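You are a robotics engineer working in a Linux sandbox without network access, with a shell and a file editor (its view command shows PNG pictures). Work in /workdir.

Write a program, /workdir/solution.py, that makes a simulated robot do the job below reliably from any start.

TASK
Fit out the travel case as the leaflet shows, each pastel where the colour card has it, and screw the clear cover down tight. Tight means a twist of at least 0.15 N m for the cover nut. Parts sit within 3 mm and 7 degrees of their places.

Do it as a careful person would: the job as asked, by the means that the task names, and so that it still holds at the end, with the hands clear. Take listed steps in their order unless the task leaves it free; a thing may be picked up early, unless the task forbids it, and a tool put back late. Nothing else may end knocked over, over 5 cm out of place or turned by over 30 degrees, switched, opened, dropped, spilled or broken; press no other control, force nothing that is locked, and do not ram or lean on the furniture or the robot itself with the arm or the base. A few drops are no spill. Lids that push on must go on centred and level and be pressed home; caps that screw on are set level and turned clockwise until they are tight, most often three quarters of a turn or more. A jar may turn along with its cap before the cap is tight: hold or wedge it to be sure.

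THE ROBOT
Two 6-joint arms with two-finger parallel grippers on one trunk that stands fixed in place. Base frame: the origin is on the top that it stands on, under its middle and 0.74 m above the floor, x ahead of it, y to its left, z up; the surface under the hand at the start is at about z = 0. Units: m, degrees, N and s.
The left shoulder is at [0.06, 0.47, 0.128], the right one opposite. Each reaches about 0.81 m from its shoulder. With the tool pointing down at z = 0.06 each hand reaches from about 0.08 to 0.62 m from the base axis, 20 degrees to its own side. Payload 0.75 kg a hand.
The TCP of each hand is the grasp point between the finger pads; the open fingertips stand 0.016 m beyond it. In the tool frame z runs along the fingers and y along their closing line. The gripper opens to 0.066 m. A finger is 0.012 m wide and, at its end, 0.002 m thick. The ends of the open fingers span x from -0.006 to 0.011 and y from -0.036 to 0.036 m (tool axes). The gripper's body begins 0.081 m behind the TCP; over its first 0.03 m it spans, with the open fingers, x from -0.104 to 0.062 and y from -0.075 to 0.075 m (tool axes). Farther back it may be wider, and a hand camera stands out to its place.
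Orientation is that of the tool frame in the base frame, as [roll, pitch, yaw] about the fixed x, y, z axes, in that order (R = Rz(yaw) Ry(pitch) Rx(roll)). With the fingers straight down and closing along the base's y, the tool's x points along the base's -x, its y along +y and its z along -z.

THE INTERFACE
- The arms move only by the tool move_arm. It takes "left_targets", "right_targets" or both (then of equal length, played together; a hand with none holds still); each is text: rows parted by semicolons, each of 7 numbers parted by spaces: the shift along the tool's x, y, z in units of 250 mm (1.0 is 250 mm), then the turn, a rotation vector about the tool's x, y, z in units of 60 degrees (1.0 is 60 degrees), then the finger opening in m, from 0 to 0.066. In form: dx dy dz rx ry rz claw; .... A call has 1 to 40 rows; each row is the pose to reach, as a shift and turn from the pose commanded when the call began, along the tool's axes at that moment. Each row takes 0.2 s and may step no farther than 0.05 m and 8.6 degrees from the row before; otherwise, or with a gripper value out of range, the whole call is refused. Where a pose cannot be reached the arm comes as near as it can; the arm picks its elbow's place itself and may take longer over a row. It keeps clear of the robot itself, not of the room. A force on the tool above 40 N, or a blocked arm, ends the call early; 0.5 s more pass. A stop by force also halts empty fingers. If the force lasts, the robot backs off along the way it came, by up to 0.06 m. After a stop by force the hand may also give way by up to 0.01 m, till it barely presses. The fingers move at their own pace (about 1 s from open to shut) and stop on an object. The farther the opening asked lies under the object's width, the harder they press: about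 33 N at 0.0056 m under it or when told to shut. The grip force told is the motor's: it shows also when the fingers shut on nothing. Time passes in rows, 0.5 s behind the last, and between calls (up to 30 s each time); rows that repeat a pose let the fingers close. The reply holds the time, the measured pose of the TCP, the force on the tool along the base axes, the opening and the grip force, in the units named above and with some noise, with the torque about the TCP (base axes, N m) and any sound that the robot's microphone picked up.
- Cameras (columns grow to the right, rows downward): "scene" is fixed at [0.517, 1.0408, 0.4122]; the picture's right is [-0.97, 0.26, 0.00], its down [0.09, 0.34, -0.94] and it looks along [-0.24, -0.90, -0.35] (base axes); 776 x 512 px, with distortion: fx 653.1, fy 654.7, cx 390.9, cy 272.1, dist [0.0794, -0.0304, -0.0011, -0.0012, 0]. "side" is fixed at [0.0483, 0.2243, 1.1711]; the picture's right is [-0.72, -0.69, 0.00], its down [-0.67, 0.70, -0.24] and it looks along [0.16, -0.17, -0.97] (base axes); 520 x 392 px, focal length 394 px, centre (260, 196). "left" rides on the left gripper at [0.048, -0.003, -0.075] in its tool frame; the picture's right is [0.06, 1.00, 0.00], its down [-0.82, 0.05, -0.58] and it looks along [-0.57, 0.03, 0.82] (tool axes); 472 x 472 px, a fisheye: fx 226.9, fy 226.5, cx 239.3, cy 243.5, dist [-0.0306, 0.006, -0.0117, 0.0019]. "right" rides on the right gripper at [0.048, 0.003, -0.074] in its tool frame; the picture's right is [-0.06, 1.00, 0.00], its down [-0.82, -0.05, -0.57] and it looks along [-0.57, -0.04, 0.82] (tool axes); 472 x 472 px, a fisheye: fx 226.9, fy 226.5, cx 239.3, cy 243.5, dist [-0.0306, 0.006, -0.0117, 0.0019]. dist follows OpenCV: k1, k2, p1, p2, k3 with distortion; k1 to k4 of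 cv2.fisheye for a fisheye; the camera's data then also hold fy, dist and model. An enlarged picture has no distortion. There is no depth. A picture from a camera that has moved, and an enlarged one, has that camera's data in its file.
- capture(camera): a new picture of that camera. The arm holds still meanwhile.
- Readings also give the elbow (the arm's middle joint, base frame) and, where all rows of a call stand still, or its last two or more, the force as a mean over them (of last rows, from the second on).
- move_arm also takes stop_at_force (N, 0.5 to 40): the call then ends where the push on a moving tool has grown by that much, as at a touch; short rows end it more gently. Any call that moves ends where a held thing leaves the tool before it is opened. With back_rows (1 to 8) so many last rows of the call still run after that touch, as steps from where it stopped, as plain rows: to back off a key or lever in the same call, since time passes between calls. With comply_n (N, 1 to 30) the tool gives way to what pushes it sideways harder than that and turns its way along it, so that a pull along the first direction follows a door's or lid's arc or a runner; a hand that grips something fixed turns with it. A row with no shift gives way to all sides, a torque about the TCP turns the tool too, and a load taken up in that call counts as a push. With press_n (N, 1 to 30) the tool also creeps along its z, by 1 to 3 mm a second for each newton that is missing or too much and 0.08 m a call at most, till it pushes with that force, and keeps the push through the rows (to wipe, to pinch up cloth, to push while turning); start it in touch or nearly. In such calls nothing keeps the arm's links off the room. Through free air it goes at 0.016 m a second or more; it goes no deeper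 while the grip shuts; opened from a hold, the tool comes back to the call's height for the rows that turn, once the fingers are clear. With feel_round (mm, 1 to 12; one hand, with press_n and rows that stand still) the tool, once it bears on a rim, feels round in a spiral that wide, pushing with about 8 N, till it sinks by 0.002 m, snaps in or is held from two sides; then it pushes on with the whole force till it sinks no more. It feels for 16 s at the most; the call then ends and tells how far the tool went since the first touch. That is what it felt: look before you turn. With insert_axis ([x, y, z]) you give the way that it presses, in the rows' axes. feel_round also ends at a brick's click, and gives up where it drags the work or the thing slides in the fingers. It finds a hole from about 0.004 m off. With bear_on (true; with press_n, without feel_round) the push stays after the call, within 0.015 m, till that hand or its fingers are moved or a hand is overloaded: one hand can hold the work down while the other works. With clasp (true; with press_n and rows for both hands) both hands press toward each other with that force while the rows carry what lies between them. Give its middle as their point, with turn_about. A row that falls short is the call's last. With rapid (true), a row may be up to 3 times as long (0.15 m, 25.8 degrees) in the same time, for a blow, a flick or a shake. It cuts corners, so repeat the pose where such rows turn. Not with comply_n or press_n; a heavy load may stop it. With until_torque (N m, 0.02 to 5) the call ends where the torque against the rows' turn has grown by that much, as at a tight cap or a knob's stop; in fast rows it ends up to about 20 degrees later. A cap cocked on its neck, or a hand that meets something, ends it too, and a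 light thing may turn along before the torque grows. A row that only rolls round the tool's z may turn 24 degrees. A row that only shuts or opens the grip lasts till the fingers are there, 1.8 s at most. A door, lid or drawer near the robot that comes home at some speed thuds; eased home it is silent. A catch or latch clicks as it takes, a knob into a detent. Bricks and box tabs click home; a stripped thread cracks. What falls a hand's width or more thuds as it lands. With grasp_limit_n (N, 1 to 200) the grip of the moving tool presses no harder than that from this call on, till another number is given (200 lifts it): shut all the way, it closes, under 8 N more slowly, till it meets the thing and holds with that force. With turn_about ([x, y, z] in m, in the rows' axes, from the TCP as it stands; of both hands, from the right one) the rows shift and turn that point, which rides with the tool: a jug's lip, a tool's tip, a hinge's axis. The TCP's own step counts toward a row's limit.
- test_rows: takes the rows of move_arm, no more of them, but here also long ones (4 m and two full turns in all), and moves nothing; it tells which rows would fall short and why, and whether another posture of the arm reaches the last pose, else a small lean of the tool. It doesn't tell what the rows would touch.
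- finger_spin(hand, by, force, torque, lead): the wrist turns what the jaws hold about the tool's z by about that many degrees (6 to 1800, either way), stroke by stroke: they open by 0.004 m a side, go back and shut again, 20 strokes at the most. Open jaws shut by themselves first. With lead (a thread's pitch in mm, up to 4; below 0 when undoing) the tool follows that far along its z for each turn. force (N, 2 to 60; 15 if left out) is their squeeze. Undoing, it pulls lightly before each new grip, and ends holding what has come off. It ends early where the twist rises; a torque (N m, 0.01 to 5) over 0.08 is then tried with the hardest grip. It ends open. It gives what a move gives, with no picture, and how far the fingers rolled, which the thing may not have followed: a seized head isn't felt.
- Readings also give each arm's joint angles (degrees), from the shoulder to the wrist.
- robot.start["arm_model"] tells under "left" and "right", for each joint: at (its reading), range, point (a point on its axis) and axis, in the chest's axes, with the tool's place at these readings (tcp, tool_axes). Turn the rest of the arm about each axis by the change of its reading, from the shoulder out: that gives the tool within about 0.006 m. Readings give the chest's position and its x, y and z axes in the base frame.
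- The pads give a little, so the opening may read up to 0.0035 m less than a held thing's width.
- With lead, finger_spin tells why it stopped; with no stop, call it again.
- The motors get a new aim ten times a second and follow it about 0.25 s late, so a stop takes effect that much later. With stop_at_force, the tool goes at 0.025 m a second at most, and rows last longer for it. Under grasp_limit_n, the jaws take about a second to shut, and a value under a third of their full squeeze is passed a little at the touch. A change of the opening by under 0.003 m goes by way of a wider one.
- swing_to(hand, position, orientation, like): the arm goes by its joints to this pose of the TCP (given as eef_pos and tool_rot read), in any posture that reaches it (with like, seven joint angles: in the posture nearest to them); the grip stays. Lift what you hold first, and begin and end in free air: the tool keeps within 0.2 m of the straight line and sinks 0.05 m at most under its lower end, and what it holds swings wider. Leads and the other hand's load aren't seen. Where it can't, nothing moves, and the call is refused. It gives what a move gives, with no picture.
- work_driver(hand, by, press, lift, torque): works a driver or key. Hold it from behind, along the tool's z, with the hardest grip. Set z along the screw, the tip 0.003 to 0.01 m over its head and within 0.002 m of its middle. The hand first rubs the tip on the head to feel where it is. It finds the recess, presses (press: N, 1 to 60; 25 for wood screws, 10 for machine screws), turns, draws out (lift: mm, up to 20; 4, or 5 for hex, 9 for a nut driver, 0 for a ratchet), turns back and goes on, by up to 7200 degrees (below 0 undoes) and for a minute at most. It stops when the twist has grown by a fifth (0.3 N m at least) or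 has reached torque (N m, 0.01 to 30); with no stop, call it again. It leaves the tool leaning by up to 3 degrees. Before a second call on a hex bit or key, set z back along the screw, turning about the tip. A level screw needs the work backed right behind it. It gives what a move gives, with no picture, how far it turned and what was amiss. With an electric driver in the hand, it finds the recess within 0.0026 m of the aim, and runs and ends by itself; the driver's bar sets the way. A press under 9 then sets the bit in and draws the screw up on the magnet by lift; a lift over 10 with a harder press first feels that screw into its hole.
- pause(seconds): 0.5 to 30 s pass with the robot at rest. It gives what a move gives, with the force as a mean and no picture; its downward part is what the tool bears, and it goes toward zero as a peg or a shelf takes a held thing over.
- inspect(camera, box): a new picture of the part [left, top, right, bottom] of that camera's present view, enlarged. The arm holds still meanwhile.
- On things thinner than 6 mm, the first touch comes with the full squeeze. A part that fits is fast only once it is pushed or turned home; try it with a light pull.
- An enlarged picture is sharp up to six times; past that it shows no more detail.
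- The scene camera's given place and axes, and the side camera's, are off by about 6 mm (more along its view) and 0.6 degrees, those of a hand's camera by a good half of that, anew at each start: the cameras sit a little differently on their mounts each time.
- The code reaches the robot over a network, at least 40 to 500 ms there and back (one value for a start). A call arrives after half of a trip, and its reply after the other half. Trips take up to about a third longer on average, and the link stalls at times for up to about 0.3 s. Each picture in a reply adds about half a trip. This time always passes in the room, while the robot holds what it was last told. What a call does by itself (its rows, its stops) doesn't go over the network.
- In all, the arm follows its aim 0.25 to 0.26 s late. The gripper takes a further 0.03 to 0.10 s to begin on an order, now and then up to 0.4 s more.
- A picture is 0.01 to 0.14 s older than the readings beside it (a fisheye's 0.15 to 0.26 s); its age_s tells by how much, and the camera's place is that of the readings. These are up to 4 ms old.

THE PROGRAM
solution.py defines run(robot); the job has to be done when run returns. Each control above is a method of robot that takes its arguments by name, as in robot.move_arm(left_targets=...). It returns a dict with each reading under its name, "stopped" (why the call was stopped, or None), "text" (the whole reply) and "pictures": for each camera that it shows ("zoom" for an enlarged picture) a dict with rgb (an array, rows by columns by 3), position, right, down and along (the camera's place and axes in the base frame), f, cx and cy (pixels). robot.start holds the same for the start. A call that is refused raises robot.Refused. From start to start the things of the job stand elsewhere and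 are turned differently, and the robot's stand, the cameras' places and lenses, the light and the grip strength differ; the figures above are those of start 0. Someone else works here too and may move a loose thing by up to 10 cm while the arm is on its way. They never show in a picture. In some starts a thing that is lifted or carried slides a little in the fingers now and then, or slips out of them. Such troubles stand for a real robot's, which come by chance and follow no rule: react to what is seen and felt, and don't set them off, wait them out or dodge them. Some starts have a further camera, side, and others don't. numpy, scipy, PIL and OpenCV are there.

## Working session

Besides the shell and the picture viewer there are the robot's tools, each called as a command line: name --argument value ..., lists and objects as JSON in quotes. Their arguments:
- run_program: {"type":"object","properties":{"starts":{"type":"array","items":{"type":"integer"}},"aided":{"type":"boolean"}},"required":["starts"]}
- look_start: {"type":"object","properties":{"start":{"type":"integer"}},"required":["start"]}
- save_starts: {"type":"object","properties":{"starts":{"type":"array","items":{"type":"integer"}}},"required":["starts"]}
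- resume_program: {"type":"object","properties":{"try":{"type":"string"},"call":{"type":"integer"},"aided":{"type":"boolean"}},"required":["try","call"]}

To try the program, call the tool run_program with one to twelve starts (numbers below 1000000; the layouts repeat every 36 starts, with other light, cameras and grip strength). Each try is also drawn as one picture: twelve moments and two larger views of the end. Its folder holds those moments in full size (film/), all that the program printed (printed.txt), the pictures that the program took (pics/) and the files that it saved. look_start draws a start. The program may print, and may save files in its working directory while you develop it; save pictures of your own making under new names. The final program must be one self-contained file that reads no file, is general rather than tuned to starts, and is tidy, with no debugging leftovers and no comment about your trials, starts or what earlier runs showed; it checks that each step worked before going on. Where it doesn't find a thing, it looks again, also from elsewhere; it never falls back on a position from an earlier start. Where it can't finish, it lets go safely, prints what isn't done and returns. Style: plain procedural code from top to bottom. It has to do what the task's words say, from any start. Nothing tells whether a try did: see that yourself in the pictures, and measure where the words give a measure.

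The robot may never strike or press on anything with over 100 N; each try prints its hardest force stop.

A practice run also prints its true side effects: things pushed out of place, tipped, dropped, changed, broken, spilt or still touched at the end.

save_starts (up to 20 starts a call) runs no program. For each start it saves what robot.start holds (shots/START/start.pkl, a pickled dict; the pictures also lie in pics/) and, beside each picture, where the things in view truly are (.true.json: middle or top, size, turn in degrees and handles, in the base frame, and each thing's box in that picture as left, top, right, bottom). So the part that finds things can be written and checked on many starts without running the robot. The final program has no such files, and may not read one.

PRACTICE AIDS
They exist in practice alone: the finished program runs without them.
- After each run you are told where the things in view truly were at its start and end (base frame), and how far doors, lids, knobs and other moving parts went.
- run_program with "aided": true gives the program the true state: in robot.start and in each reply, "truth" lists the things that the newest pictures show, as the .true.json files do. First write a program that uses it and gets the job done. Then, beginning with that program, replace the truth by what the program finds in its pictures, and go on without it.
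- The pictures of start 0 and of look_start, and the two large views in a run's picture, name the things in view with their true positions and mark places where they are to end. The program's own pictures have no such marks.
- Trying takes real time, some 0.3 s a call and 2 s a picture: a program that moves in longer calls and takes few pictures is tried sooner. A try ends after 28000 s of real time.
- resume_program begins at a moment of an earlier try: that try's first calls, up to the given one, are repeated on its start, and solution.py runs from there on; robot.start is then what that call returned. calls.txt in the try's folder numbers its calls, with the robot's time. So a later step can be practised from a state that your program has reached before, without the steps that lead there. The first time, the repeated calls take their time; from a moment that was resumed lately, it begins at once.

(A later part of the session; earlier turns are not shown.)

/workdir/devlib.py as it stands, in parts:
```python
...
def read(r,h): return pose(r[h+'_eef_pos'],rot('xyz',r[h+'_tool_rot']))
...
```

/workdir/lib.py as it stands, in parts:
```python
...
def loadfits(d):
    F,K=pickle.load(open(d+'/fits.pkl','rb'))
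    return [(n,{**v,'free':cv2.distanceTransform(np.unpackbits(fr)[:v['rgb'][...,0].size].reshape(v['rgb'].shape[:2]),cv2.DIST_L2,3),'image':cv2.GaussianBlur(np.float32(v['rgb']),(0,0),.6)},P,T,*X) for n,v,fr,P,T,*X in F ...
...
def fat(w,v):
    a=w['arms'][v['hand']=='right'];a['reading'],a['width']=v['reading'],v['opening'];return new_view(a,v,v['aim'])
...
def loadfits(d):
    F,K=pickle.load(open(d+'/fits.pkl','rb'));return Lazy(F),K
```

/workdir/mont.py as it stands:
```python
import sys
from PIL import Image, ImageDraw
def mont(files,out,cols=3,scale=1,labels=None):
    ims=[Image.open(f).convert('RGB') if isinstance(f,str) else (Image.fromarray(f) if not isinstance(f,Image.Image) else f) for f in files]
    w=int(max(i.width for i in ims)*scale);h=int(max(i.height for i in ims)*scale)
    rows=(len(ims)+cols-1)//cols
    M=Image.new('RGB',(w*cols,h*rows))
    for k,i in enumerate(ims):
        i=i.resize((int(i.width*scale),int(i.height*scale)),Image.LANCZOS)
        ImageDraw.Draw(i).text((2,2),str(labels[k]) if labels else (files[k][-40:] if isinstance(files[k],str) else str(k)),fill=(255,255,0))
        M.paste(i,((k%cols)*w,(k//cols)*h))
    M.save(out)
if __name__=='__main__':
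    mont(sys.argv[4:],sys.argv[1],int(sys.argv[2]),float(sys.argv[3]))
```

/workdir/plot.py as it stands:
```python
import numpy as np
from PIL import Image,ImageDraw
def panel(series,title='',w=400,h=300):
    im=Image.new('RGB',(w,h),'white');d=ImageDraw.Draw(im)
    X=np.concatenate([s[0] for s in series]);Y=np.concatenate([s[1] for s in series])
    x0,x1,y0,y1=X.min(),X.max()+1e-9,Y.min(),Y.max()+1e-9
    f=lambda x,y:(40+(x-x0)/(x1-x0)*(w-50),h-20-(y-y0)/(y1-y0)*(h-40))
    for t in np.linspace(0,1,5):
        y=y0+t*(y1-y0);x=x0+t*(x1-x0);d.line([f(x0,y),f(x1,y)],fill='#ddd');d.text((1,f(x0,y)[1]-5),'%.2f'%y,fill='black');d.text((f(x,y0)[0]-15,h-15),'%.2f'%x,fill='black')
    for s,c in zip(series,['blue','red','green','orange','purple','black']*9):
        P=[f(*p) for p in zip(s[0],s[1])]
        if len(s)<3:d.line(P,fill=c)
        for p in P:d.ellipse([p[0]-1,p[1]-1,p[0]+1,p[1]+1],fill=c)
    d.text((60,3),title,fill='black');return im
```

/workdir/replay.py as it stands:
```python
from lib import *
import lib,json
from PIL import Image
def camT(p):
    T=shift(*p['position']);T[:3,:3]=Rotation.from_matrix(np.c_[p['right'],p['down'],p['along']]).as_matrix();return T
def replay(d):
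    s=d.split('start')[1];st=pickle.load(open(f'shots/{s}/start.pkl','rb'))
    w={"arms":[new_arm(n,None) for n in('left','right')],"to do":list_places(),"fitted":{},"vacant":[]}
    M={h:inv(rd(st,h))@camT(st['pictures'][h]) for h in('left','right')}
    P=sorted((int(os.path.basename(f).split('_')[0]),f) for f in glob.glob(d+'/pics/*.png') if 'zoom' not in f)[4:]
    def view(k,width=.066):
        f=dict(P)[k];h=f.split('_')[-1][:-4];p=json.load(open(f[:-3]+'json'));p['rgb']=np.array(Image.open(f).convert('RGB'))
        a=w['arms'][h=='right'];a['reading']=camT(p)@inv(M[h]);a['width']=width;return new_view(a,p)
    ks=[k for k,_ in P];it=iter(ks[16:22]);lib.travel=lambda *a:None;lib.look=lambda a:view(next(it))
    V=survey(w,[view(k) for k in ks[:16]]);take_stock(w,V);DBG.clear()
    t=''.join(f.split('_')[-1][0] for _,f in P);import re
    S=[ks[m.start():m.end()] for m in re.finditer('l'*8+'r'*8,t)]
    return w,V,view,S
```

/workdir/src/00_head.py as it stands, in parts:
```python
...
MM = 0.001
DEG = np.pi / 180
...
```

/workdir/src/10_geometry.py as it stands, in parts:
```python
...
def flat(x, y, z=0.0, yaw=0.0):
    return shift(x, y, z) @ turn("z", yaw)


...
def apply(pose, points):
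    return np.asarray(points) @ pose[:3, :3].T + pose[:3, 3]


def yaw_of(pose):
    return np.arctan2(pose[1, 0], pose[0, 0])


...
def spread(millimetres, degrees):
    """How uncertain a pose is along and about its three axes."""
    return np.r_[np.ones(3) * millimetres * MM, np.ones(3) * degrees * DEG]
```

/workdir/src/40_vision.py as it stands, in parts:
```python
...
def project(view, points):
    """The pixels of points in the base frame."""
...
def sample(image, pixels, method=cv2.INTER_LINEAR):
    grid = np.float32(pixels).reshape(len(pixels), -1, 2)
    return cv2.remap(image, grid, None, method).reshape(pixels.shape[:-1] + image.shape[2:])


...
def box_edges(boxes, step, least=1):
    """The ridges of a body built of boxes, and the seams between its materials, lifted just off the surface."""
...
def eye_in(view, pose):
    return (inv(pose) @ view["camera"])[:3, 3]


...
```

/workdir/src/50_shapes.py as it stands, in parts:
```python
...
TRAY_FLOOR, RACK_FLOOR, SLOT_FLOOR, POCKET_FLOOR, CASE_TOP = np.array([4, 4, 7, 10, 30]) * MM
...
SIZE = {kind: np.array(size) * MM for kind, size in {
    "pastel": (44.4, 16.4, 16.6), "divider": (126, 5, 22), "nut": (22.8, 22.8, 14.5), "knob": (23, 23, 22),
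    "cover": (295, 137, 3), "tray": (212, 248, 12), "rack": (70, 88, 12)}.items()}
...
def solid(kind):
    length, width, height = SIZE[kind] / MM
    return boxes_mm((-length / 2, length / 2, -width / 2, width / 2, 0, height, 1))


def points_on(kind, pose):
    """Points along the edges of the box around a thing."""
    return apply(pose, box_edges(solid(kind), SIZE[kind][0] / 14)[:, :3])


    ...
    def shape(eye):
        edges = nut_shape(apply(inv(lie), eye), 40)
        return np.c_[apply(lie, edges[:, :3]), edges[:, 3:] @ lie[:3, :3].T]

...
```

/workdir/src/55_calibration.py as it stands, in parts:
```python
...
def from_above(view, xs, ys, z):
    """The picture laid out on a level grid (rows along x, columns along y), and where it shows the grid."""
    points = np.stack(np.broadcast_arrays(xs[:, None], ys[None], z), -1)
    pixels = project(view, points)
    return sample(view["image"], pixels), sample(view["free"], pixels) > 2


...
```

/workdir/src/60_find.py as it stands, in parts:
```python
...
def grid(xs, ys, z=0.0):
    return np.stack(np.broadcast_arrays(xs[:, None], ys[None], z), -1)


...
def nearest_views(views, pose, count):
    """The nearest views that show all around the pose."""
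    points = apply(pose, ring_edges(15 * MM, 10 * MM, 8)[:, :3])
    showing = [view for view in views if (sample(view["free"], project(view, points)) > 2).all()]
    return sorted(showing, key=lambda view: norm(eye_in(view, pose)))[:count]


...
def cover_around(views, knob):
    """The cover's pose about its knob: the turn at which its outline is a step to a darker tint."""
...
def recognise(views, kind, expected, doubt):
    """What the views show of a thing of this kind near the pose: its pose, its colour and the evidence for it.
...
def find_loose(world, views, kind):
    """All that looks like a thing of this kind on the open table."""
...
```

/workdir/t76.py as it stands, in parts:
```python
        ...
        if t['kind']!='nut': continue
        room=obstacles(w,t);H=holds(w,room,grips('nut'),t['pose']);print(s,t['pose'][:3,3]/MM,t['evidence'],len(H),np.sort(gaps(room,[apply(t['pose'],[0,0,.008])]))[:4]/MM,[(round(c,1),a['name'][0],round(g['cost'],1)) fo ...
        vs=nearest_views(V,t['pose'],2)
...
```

View /workdir/o.png

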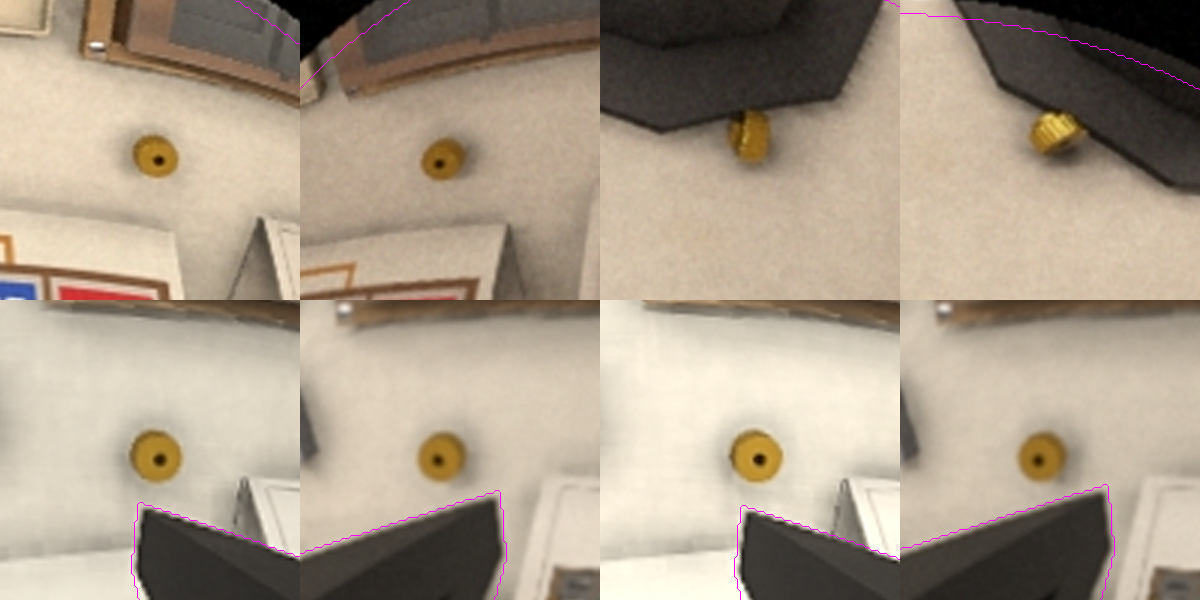

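```bash
cd /workdir && cat > t79.py <<'E'
from replay import *
w,V,view,S=replay('runs/046_start41001')
c=[t for t in w['loose'] if t['kind']=='cover'][0];T=[]
import re
def top(v):
    im,seen=from_above(v,c['pose'][0,3]+np.arange(-190,190,1.25)*MM,c['pose'][1,3]+np.arange(-190,190,1.25)*MM,.0015);return np.uint8(im*seen[...,None])
for s in S:
    V=[view(k) for k in s]
    T+=[top(v) for v in nearest_views(V,c['pose'],5)]
    while len(T)%5: T.append(T[0]*0)
P=sorted(int(os.path.basename(f).split('_')[0]) for f in glob.glob('runs/046_start41001/pics/*left.png'));P=[k for k in P if 760<k<800];print(P)
for k in P[-10:]: T.append(cv2.resize(view(k)['rgb'],T[0].shape[:2],interpolation=cv2.INTER_AREA))
while len(T)%5: T.append(T[0]*0)
cv2.imwrite('o.png',np.vstack([np.hstack(T[i:i+5]) for i in range(0,len(T),5)])[...,::-1])
E
python3 t79.py
```

```text
[765, 768, 770, 782, 786]
```

View /workdir/o.png

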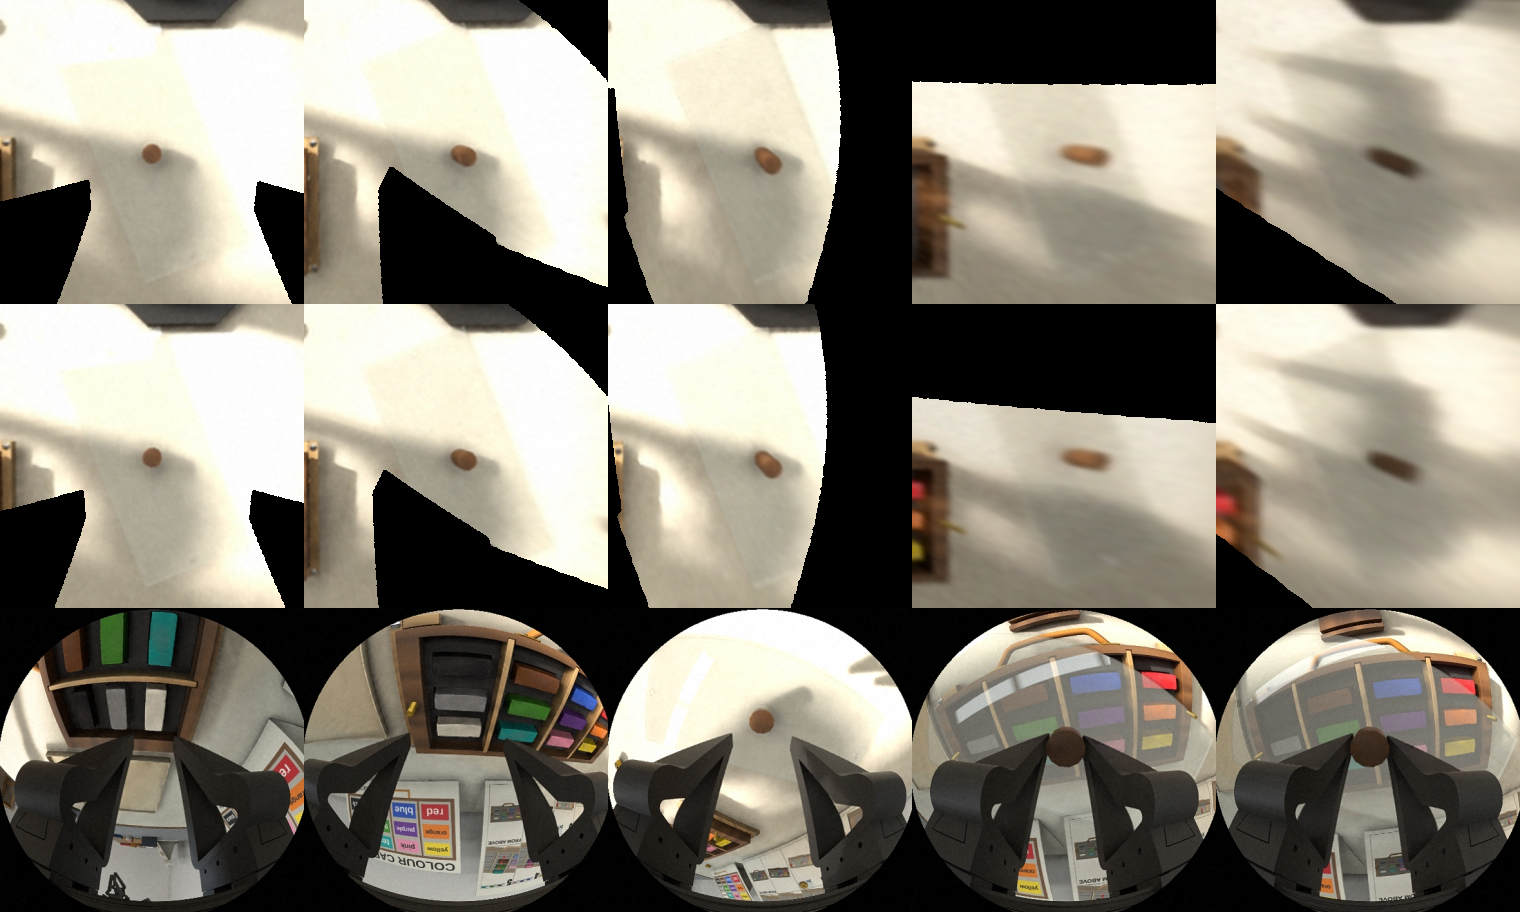

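```bash
cd /workdir && mkdir -p cov && cat > t80.py <<'E'
from replay import *
def ortho(v,c,z):
    xs,ys=c[0]+np.arange(-190,191)*MM,c[1]+np.arange(-190,191)*MM
    im,seen=from_above(v,xs,ys,z);cam=np.eye(4);cam[:3,:3]=[[0,1,0],[1,0,0],[0,0,-1]];cam[:3,3]=c[0],c[1],z+100
    return {'image':np.float16(im),'free':seen,'camera':cam,'f':1e5,'cx':190.5,'cy':190.5,'eye':v['camera'][:3,3]}
if sys.argv[1]=='0':
    w,V,view,S=replay('runs/046_start41001');c=[t for t in w['loose'] if t['kind']=='cover'][0]['pose']
    for i,s in enumerate(S): pickle.dump((flat(*c[:3,3],21*DEG),[ortho(v,c[:3,3],c[2,3]+.0015) for v in nearest_views([view(k) for k in s],c,6)]),open('cov/T046_41001_%d.pkl'%i,'wb'))
    P=sorted(int(os.path.basename(f).split('_')[0]) for f in glob.glob('runs/046_start41001/pics/*left.png'));print([k for k in P if 780<k<870])
for d in sorted(glob.glob('runs/03[0-9]_*')+glob.glob('runs/04[0-2]_*'))[int(sys.argv[1])::2]:
    try:
        F,K=loadfits(d);w,V=K['stock'][0];V=[fat(w,v) for v in V[:8]]
        t=max(find_loose(w,V,'cover'),key=lambda t:t['evidence']);vs=nearest_views(V,t['pose'],6);c=cover_around(vs,t['pose'])
        pickle.dump((c,[ortho(v,c[:3,3],c[2,3]+.0015) for v in vs]),open('cov/T%s.pkl'%d[5:],'wb'))
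        I=[i for i in range(len(F)) if F.F[i][0].startswith('seated cover')][-2:]
        if I: g=F[I[0]][4];pickle.dump((g,[ortho(F[i][1],g[:3,3],g[2,3]+.0015) for i in I]),open('cov/S%s.pkl'%d[5:],'wb'))
        I=[i for i in range(len(F)) if F.F[i][0]=='cover'][-1:]
        if I: g=flat(*F[I[0]][3][:3,3],yaw_of(F[I[0]][4]));pickle.dump((g,[ortho(F[i][1],g[:3,3],g[2,3]+.0015) for i in I]),open('cov/C%s.pkl'%d[5:],'wb'))
    except Exception as e: print(d[5:],type(e).__name__,end='; ')
    F=K=None
E
export OMP_NUM_THREADS=1; python3 t80.py 0 & python3 t80.py 1; wait; ls cov | cut -c1 | uniq -c; sed -n '779,862p' runs/046_start41001/calls.txt | grep -v move_arm | tr '\n' ';'
```

```text
035_start45 FileNotFoundError; 035_start55 FileNotFoundError; 035_start57 FileNotFoundError; 035_start59 FileNotFoundError; 035_start65 FileNotFoundError; 035_start69 FileNotFoundError; 037_start56 FileNotFoundError; [782, 786, 801, 817, 834, 855, 857, 859]
035_start47 FileNotFoundError; 035_start56 FileNotFoundError; 035_start58 FileNotFoundError; 035_start61 FileNotFoundError; 035_start66 FileNotFoundError; 035_start71 FileNotFoundError;      72 C
     71 S
     91 T
779 1336.2 s inspect;799 1362.0 s capture;801 1364.8 s capture;803 1369.0 s capture;804 1369.3 s inspect;815 1387.8 s capture;816 1388.0 s inspect;
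```

```bash
cd /workdir && cat > t81.py <<'E'
import sys;sys.argv=['','9999']
exec(open('t80.py').read().split("if sys.argv")[0])
w,V,view,S=replay('runs/046_start41001');g=w['case']@flat(0,0,CASE_TOP,60*DEG)
pickle.dump((g,[ortho(view(k,x),g[:3,3],g[2,3]+.0015) for k,x in((855,.034),(857,.066))]),open('cov/S046_41001.pkl','wb'))
c=[t for t in w['loose'] if t['kind']=='cover'][0]['pose'];v=view(770,.04);c=recognise([v],'cover',c,spread([4,4,.7],[.3,.3,8]))['pose']
pickle.dump((flat(*c[:3,3],21*DEG),[ortho(v,c[:3,3],c[2,3]+.0015)]),open('cov/C046_41001.pkl','wb'))
T=[]
for f in ['cov/S046_41001.pkl']+sorted(glob.glob('cov/S*'))[::18]+['cov/C046_41001.pkl']+sorted(glob.glob('cov/C*'))[::20]:
    for v in pickle.load(open(f,'rb'))[1]: T.append(cv2.resize(np.uint8(v['image']*v['free'][...,None]),(300,300),interpolation=cv2.INTER_AREA))
while len(T)%5: T.append(T[0]*0)
cv2.imwrite('o.png',np.vstack([np.hstack(T[i:i+5]) for i in range(0,len(T),5)])[...,::-1])
E
python3 t81.py
```

```text
(no output)
```

View /workdir/o.png

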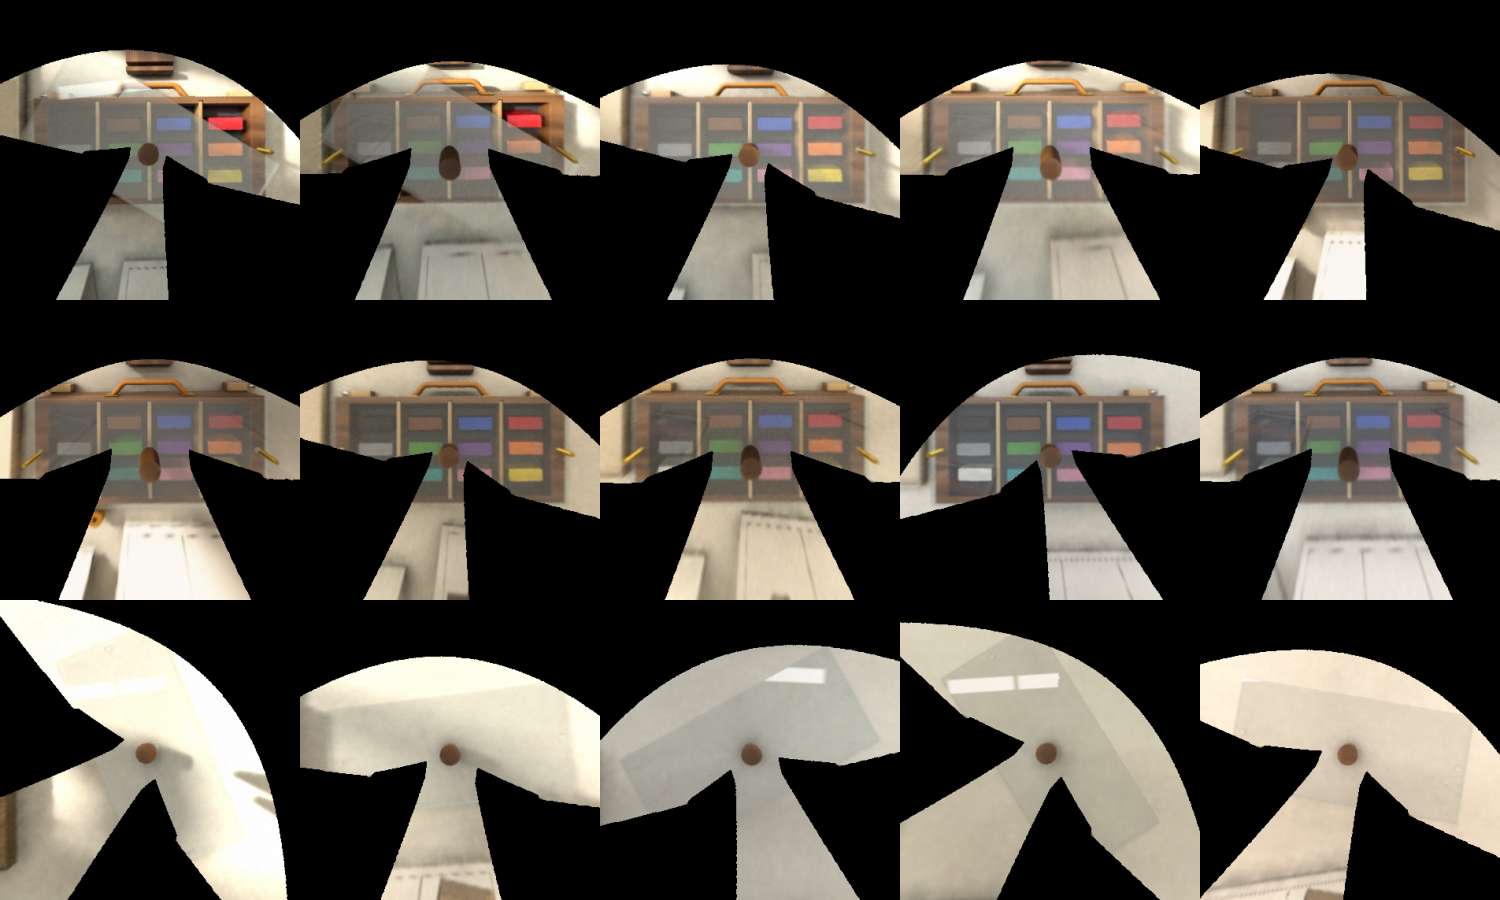

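```bash
cd /workdir && cat > t82.py <<'E'
from lib import *
def load(f):
    g,V=pickle.load(open(f,'rb'));return g,[{**v,'image':np.float32(v['image']),'free':np.float32(v['free'])*9} for v in V]
R=[]
for f in sorted(glob.glob('cov/S*')):
    g,V=load(f);case=flat(*g[:2,3],0,0);r=[]
    for v in V:
        d=[]
        for y in(0,110,-110):
            px=project(v,apply(case,grid(np.arange(-60,-29,2)*MM,(y+np.arange(-20,21,2))*MM,CASE_TOP)));s=sample(v['free'],px)>2
            d.append(np.percentile(sample(v['image'],px).min(2)[s],10) if s.any() else np.nan)
        r.append(min(d[1:])/d[0])
    R.append((round(r[1],2),round(r[0],2),f[5:-4]))
print([(float(a),float(b),c) for a,b,c in sorted(R)[:6]])
out=box_edges(solid('cover'),4*MM);out=out[out[:,2]<MM,:3];ow=np.sign(out)*(abs(out)>SIZE['cover']/2)*MM;ow[:,2]=0
Y=np.arange(0,180,1.);res={}
for f in sorted(glob.glob('cov/T*'))+sorted(glob.glob('cov/C*')):
    g,V=load(f);S={}
    pts=np.array([[apply(flat(*g[:3,3],yaw_of(g)+y*DEG),out+o*ow+[0,0,.0015]) for y in Y] for o in(9,3,-3,-9)])
    for v in V:
        px=project(v,pts);seen=np.all([sample(v['free'],p)>2 for p in px],0);I=np.array([sample(v['image'],p) for p in px]);L=np.log(I+5)
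        d=L[1]-L[2];a,b=L[0]-L[1],L[2]-L[3];e=d-(a+b)/2
        f1=lambda x,k=.06:np.interp(x,(-.3,-k,k,.2,.4),(0,-1,1,1,0))
        calm=1/(1+((abs(a)+abs(b)).mean(-1)/.06)**2)
        for n,x in dict(old=f1(d[...,0]),mean=f1(d.mean(-1),.03),step=f1(e.mean(-1),.03),step2=f1(e.mean(-1),.015),calm=f1(e.mean(-1),.03)*calm,calmd=f1(d.mean(-1),.03)*calm).items(): S[n]=S.get(n,0)+(x*seen).sum(1)
    for n,s in S.items(): res.setdefault((f[4],n),[]).append((round(float(s[12:-12].max()/np.r_[s[:4],s[-3:]].max()),2),f[5:-4]))
for k,r in res.items(): print(k,np.median([x for x,_ in r]),sorted(r)[-4:])
E
python3 t82.py
```

```text
[(0.25999999046325684, 0.11999999731779099, '046_41001'), (0.75, 0.800000011920929, '039_start11105'), (0.800000011920929, 0.8600000143051147, '042_start31474'), (0.800000011920929, 0.949999988079071, '038_start79'), (0.8100000023841858, 0.9300000071525574, '033_start52'), (0.8100000023841858, 0.949999988079071, '042_start33649')]
('T', 'old') 0.26 [(0.85, '046_41001_0'), (0.91, '039_start3026'), (0.96, '038_start84'), (1.11, '046_41001_1')]
('T', 'mean') 0.32 [(1.23, '038_start55'), (4.25, '039_start3026'), (4.28, '040_start3026'), (20.35, '041_start3026')]
('T', 'step') 0.19 [(7.79, '038_start82'), (9.34, '041_start3026'), (10.52, '040_start3026'), (10.77, '039_start3026')]
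('T', 'step2') 0.23 [(7.45, '038_start82'), (8.91, '041_start3026'), (10.41, '040_start3026'), (10.48, '039_start3026')]
('T', 'calm') 0.16 [(4.03, '038_start55'), (8.51, '041_start3026'), (9.55, '040_start3026'), (9.67, '039_start3026')]
('T', 'calmd') 0.29 [(2.0, '038_start55'), (4.45, '039_start3026'), (4.49, '040_start3026'), (20.2, '041_start3026')]
('C', 'old') 0.32 [(4.73, '041_start21632'), (16.59, '033_start68'), (28.26, '038_start82'), (39.06, '034_start4')]
('C', 'mean') 0.38 [(1.25, '042_start31474'), (1.34, '038_start84'), (5.34, '041_start21632'), (11.48, '034_start4')]
('C', 'step') 0.3 [(1.13, '046_41001'), (1.52, '033_start50'), (1.85, '041_start21632'), (2.21, '034_start4')]
('C', 'step2') 0.35 [(1.21, '039_start7064'), (1.69, '033_start50'), (1.69, '041_start21632'), (2.22, '034_start4')]
('C', 'calm') 0.27 [(0.75, '042_start27373'), (1.05, '042_start31474'), (1.51, '041_start21632'), (1.54, '034_start4')]
('C', 'calmd') 0.36 [(1.62, '041_start21632'), (5.24, '038_start82'), (7.05, '034_start4'), (7.24, '033_start68')]
```

```bash
cd /workdir && cat > t83.py <<'E'
from lib import *
T=[]
for f in sys.argv[1:]:
    g,V=pickle.load(open('cov/%s.pkl'%f,'rb'))
    for v in V[:3]:
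        im=np.uint8(np.clip((np.float32(v['image'])-np.median(v['image'][v['free']]))*2+150,0,255)*v['free'][...,None])
        for u in project(v,points_on('cover',g)): cv2.circle(im,(int(u[0]),int(u[1])),1,(255,0,0),-1)
        im=cv2.resize(im,(300,300),interpolation=cv2.INTER_AREA);cv2.putText(im,f,(3,14),0,.45,(255,0,0));T.append(im)
while len(T)%5: T.append(T[0]*0)
cv2.imwrite('o.png',np.vstack([np.hstack(T[i:i+5]) for i in range(0,len(T),5)])[...,::-1])
E
python3 t83.py T039_start3026 T038_start82 T038_start55 T038_start84 C041_start21632 C034_start4 C033_start68
```

```text
(no output)
```

View /workdir/o.png

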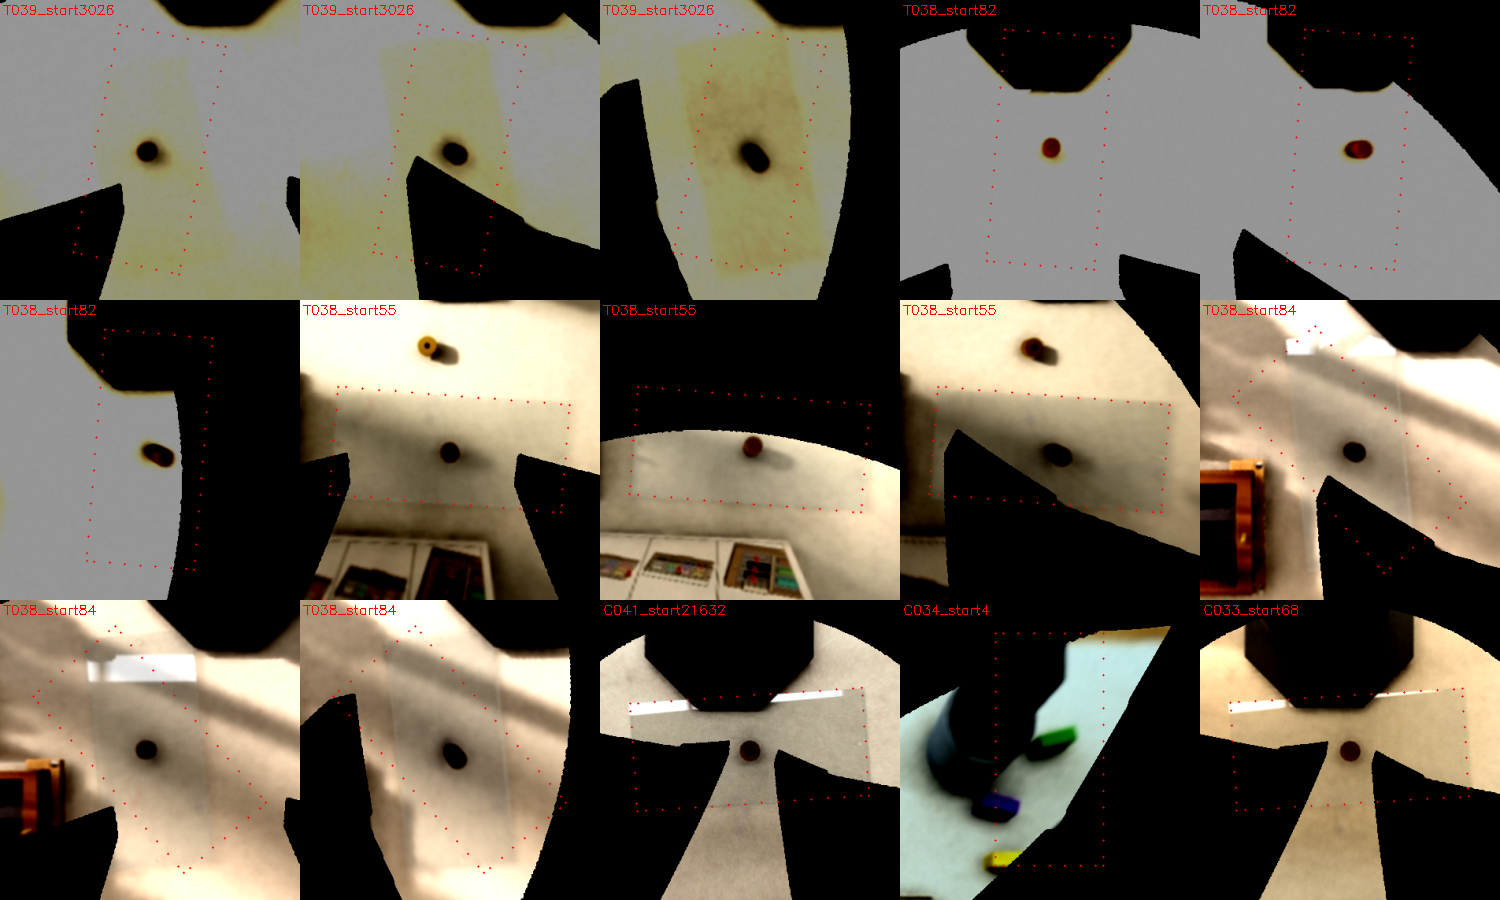

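```bash
cd /workdir && for d in 038_start82 038_start84 039_start3026 041_start3026 038_start55; do echo $d $(grep -a 'cover score\|TROUBLE the cover\|LEFT cover' runs/$d/dbg.txt | tr '\n' ';'); done; cat > t84.py <<'E'
import glob,json,pickle
Y={}
for f in glob.glob('shots/*/pics/*.true.json'):
    j=json.load(open(f));j=j if isinstance(j,list) else j.get('things',j)
    for t in j:
        if 'cover' in str(t.get('name','')) and 'nut' not in t['name']: Y[int(f.split('/')[1])%36]=t
print(len(Y),Y[0],sorted(set(range(36))-set(Y)));pickle.dump(Y,open('covtruth.pkl','wb'))
E
python3 t84.py
```

```text
038_start82 47 cover score 132 106;274 cover score 128 109;682 cover score 119 107;772 LEFT cover 0.5;
038_start84 47 cover score 334 315;697 cover score 303 270;821 LEFT cover 1.0;
039_start3026 47 cover score 198 62;301 cover score 194 71;583 cover score 235 76;787 cover score 184 63;875 LEFT cover 0.6;
041_start3026 47 cover score 202 64;598 LEFT cover 0.4;
038_start55 47 cover score 158 99;310 cover score 239 147;673 LEFT cover 1.3;
36 {'name': 'clear case cover', 'centre': [0.294, 0.458, 0.011], 'size': [0.295, 0.137, 0.022], 'yaw': -86.0, 'tilt': 0, 'foot_top_z': [0.0, 0.022], 'box': [373, 89, 482, 206]} []
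```

```bash
cd /workdir && rm cov/T* && cat > t85.py <<'E'
exec(open('t80.py').read().split("if sys.argv")[0])
Y=pickle.load(open('covtruth.pkl','rb'))
def save(n,s,V,c): pickle.dump((flat(*c[:3,3],Y[s%36]['yaw']*DEG),[ortho(v,c[:3,3],c[2,3]+.0015) for v in sorted(V,key=lambda v:norm(eye_in(v,c)))[:8]]),open('cov/T%s.pkl'%n,'wb'))
if sys.argv[1]=='0':
    w,V,view,S=replay('runs/046_start41001');c=[t for t in w['loose'] if t['kind']=='cover'][0]['pose']
    for i,s in enumerate(S): save('046_41001_%d'%i,41001,[view(k) for k in s],c)
D={int(d.split('start')[1]):d for d in sorted(glob.glob('runs/03[0-9]_*')+glob.glob('runs/04[0-2]_*')) if os.path.exists(d+'/fits.pkl')}
for s,d in sorted(D.items())[int(sys.argv[1])::2]:
    try:
        F,K=loadfits(d);w,V=K['stock'][0];V=[fat(w,v) for v in V]
        t=max(find_loose(w,V,'cover'),key=lambda t:t['evidence']);save(d[5:],s,V,t['pose'])
    except Exception as e: print(d[5:],type(e).__name__,end='; ')
    F=K=None
E
export OMP_NUM_THREADS=1; python3 t85.py 0 & python3 t85.py 1; wait; ls cov | cut -c1 | uniq -c
cat > t86.py <<'E'
from lib import *
T=[]
for f in ('T038_start82','C038_start82'):
    g,V=pickle.load(open('cov/%s.pkl'%f,'rb'))
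    for v in V: T.append(cv2.resize(np.uint8(v['image']*v['free'][...,None]),(300,300),interpolation=cv2.INTER_AREA))
T.append(cv2.resize(cv2.imread(glob.glob('runs/038_start82/pics/*scene.png')[0])[112:,:400,::-1],(300,300),interpolation=cv2.INTER_AREA))
cv2.imwrite('o.png',np.vstack([np.hstack(T[i:i+5]) for i in range(0,len(T),5)])[...,::-1])
E
python3 t86.py
```

```text
     73 C
     72 S
     80 T
```

View /workdir/o.png

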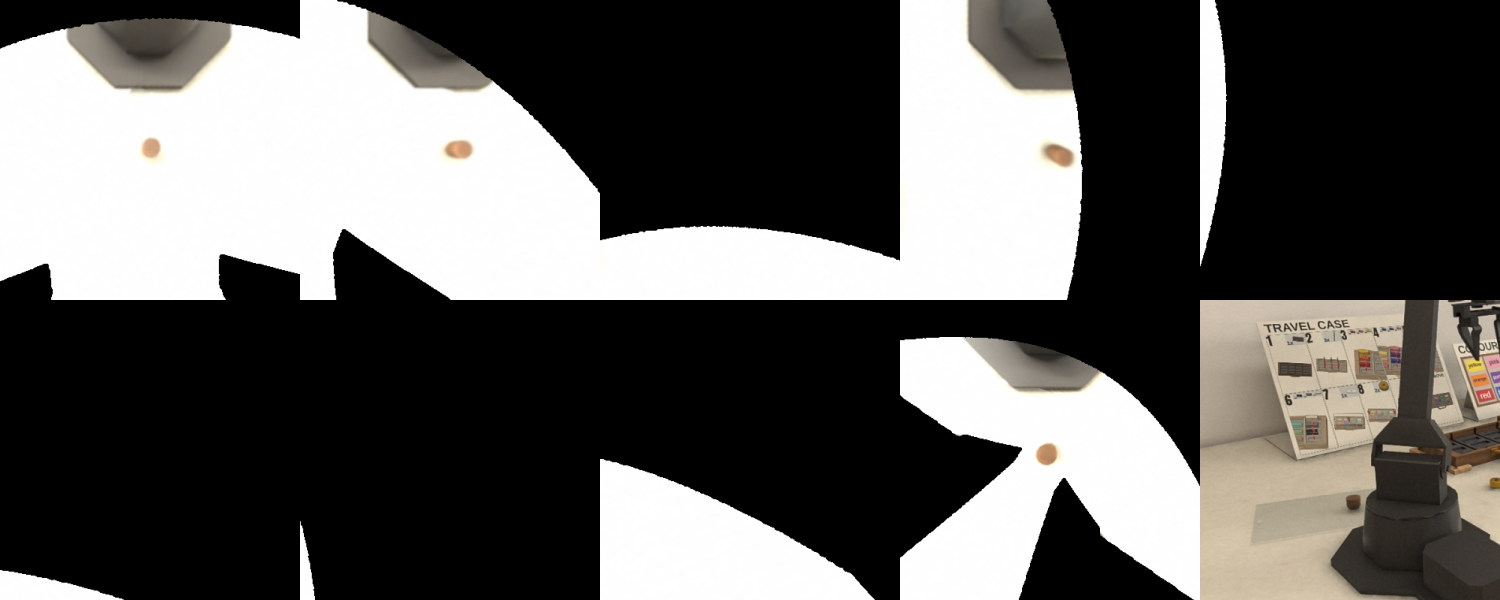

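```bash
cd /workdir && cat > t87.py <<'E'
import glob,cv2,numpy as np,os
D={int(d.split('start')[1]):d for d in sorted(glob.glob('runs/03[0-9]_*')+glob.glob('runs/04[0-26]_*'))};R=[]
for s,d in D.items():
    r=[]
    for h in('left','right'):
        P=sorted(glob.glob(d+'/pics/*%s.png'%h),key=lambda f:int(os.path.basename(f).split('_')[0]))[1:9]
        I=[cv2.imread(f).min(2) for f in P];r.append(round(float(np.median([(i>247).sum()/max((i>130).sum(),1) for i in I])),2) if I else 0)
    R.append((*r,d[5:]))
print(len(R));print(sorted(R)[-7:]);print(sorted(R,key=lambda r:r[1])[-7:])
T=[]
for d in['runs/038_start82']+['runs/'+r[2] for r in sorted(R,key=lambda r:r[1])[-2:]]:
    srt=lambda p:sorted(glob.glob(d+'/pics/*%s.png'%p),key=lambda f:int(os.path.basename(f).split('_')[0]))
    h='left' if '82' in d[-2:] else 'right'
    T+=[cv2.resize(cv2.imread(f),(300,300),interpolation=cv2.INTER_AREA) for f in [srt(h)[k] for k in(1,4,7)]+[srt('zoom')[1],srt('zoom')[-2]]]
cv2.imwrite('o.png',np.vstack([np.hstack(T[i:i+5]) for i in range(0,len(T),5)]))
E
python3 t87.py; sed -n 1,24p src/55_calibration.py
```

```text
96
[(0.05, 0.02, '040_start15862'), (0.07, 0.0, '041_start25931'), (0.08, 0.03, '038_start84'), (0.15, 0.0, '038_start69'), (0.17, 0.0, '046_start42244'), (0.5, 0.0, '041_start3026'), (0.76, 0.0, '038_start82')]
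[(0.03, 0.01, '042_start27373'), (0.05, 0.02, '040_start15862'), (0.0, 0.03, '033_start54'), (0.08, 0.03, '038_start84'), (0.0, 0.18, '039_start11105'), (0.03, 0.2, '040_start18026'), (0.04, 0.26, '040_start17304')]
# ---------------------------------------------------------------- views and calibration

def posed(view):
    """The view with its camera placed by the arm's present calibration, and with the fingers masked."""
    arm = view["arm"]
    tool = true_pose(arm, view["reading"])
    view = {**view, "tool": tool, "camera": tool @ camera_mount(arm) @ view["aim"], "free": view["field"]}
    return masked(view, [apply(tool, body) for body in finger_bodies(view["opening"])])


def new_view(arm, picture, aim=np.eye(4)):
    rgb = np.ascontiguousarray(picture["rgb"])
    rows, columns = np.indices(rgb.shape[:2])
    field = np.pad(np.ones_like(rows)[1:-1, 1:-1], 1) > 0
    if picture.get("model") == "fisheye":
        field &= (np.hypot(columns - picture["cx"], rows - picture["cy"]) < 1.04 * picture["f"]) & (rows < 0.87 * len(rgb))
    return posed({**picture, "rgb": rgb, "image": cv2.GaussianBlur(np.float32(rgb), (0, 0), 0.6), "field": field,
                  "arm": arm, "reading": arm["reading"], "opening": arm["width"], "aim": aim})


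def look(arm):
    return new_view(arm, arm["robot"].capture(camera=arm["name"])["pictures"][arm["name"]])
```

View /workdir/o.png

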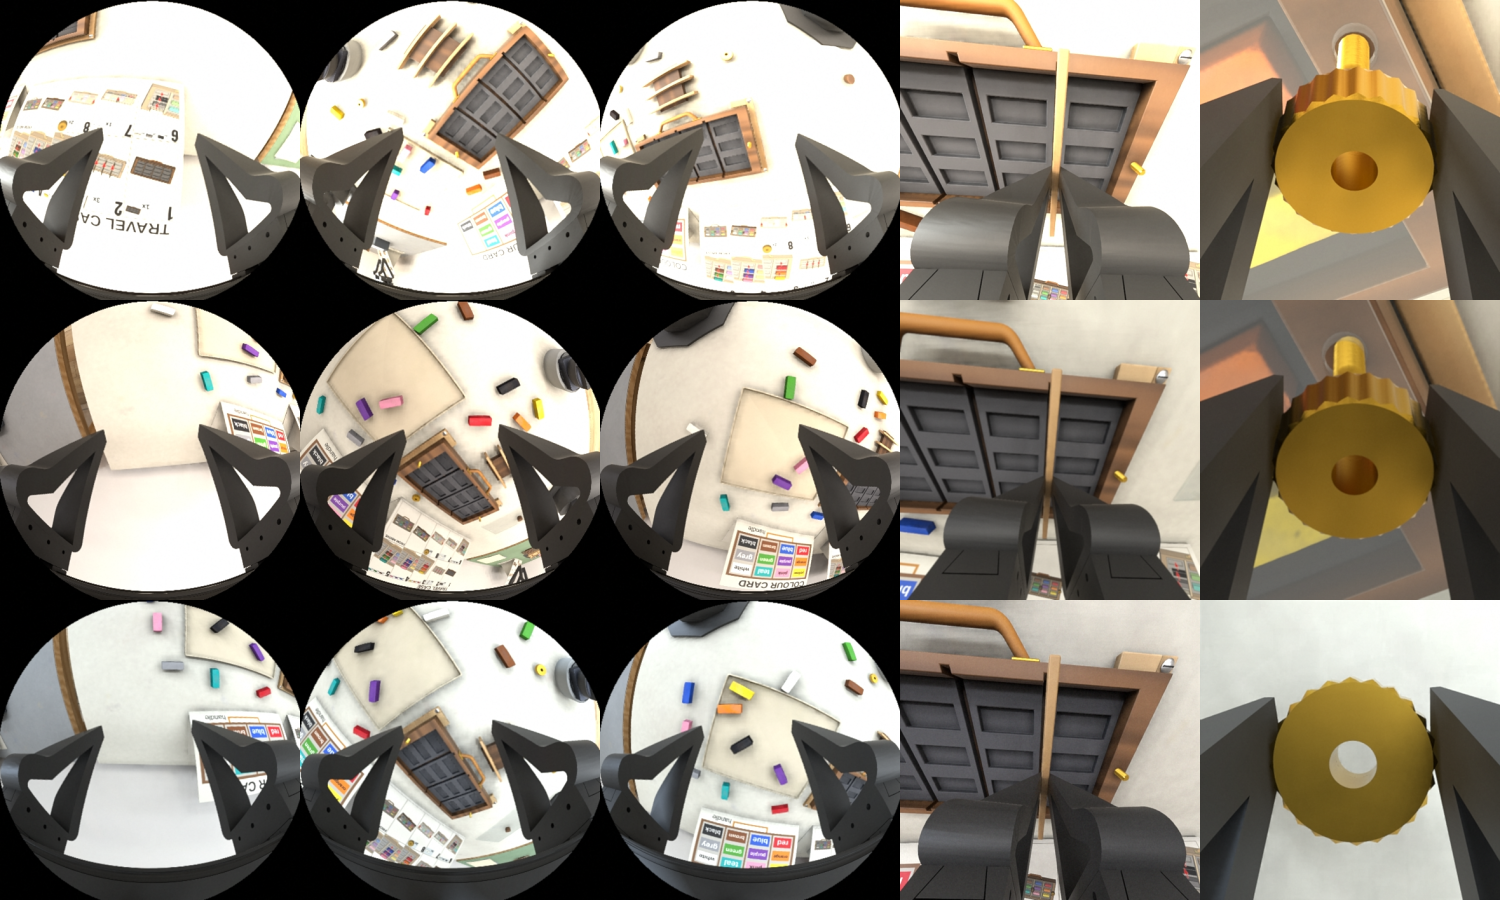

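```bash
cd /workdir && cat > t88.py <<'E'
from replay import *
for d in sorted(glob.glob('runs/046*'))[:4]+['runs/046_start42244']:
    Z=sorted(int(os.path.basename(f).split('_')[0]) for f in glob.glob(d+'/pics/*zoom.png'))[-2]
    z=cv2.imread(d+'/pics/%03d_zoom.png'%Z);f=glob.glob(d+'/pics/%03d_*.png'%(Z-1))[0];w=cv2.imread(f)
    print(d[-5:],np.median(z,(0,1)),np.median(w[120:220,190:290],(0,1)))
print(open('runs/046_start41001/pics/001_scene.json').read() if os.path.exists('runs/046_start41001/pics/001_scene.json') else glob.glob('runs/046_start41001/pics/*scene*'))
T=[]
for f in sorted(glob.glob('cov/T*'))[::4]:
    g,V=pickle.load(open(f,'rb'));s=glob.glob('runs/%s/pics/*scene.png'%f[5:-4])[0];p=json.load(open(s[:-3]+'json'));rgb=cv2.imread(s)[...,::-1]
    Km=np.array([[p['f'],0,p['cx']],[0,p['fy'],p['cy']],[0,0,1]]);v={**p,'image':np.float32(cv2.undistort(rgb,Km,np.array(p['dist']))),'free':np.full(rgb.shape[:2],9,np.float32),'camera':camT(p)}
    im,seen=from_above(v,g[0,3]+np.arange(-190,190,1.27)*MM,g[1,3]+np.arange(-190,190,1.27)*MM,.0015);im=np.uint8(im).copy()
    for u in (points_on('cover',g)-g[:3,3])/MM/1.27+150: cv2.circle(im,(int(u[1]),int(u[0])),1,(255,0,0),-1)
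    T.append(im)
cv2.imwrite('o.png',np.vstack([np.hstack(T[i:i+5]) for i in range(0,20,5)])[...,::-1])
E
python3 t88.py
```

```text
41001 [133. 143. 144.] [120. 129. 130.]
41114 [161. 180. 197.] [161. 181. 197.]
41227 [ 39.  79. 101.] [ 66.  88. 109.]
41340 [194. 217. 241.] [174. 196. 218.]
42244 [210. 223. 229.] [218. 232. 238.]
['runs/046_start41001/pics/000_scene.png', 'runs/046_start41001/pics/000_scene.json']Traceback (most recent call last):
  File "/workdir/t88.py", line 9, in <module>
    g,V=pickle.load(open(f,'rb'));s=glob.glob('runs/%s/pics/*scene.png'%f[5:-4])[0];p=json.load(open(s[:-3]+'json'));rgb=cv2.imread(s)[...,::-1]
                                    ~~~~~~~~~~~~~~~~~~~~~~~~~~~~~~~~~~~~~~~~~~~~^^^
IndexError: list index out of range
```

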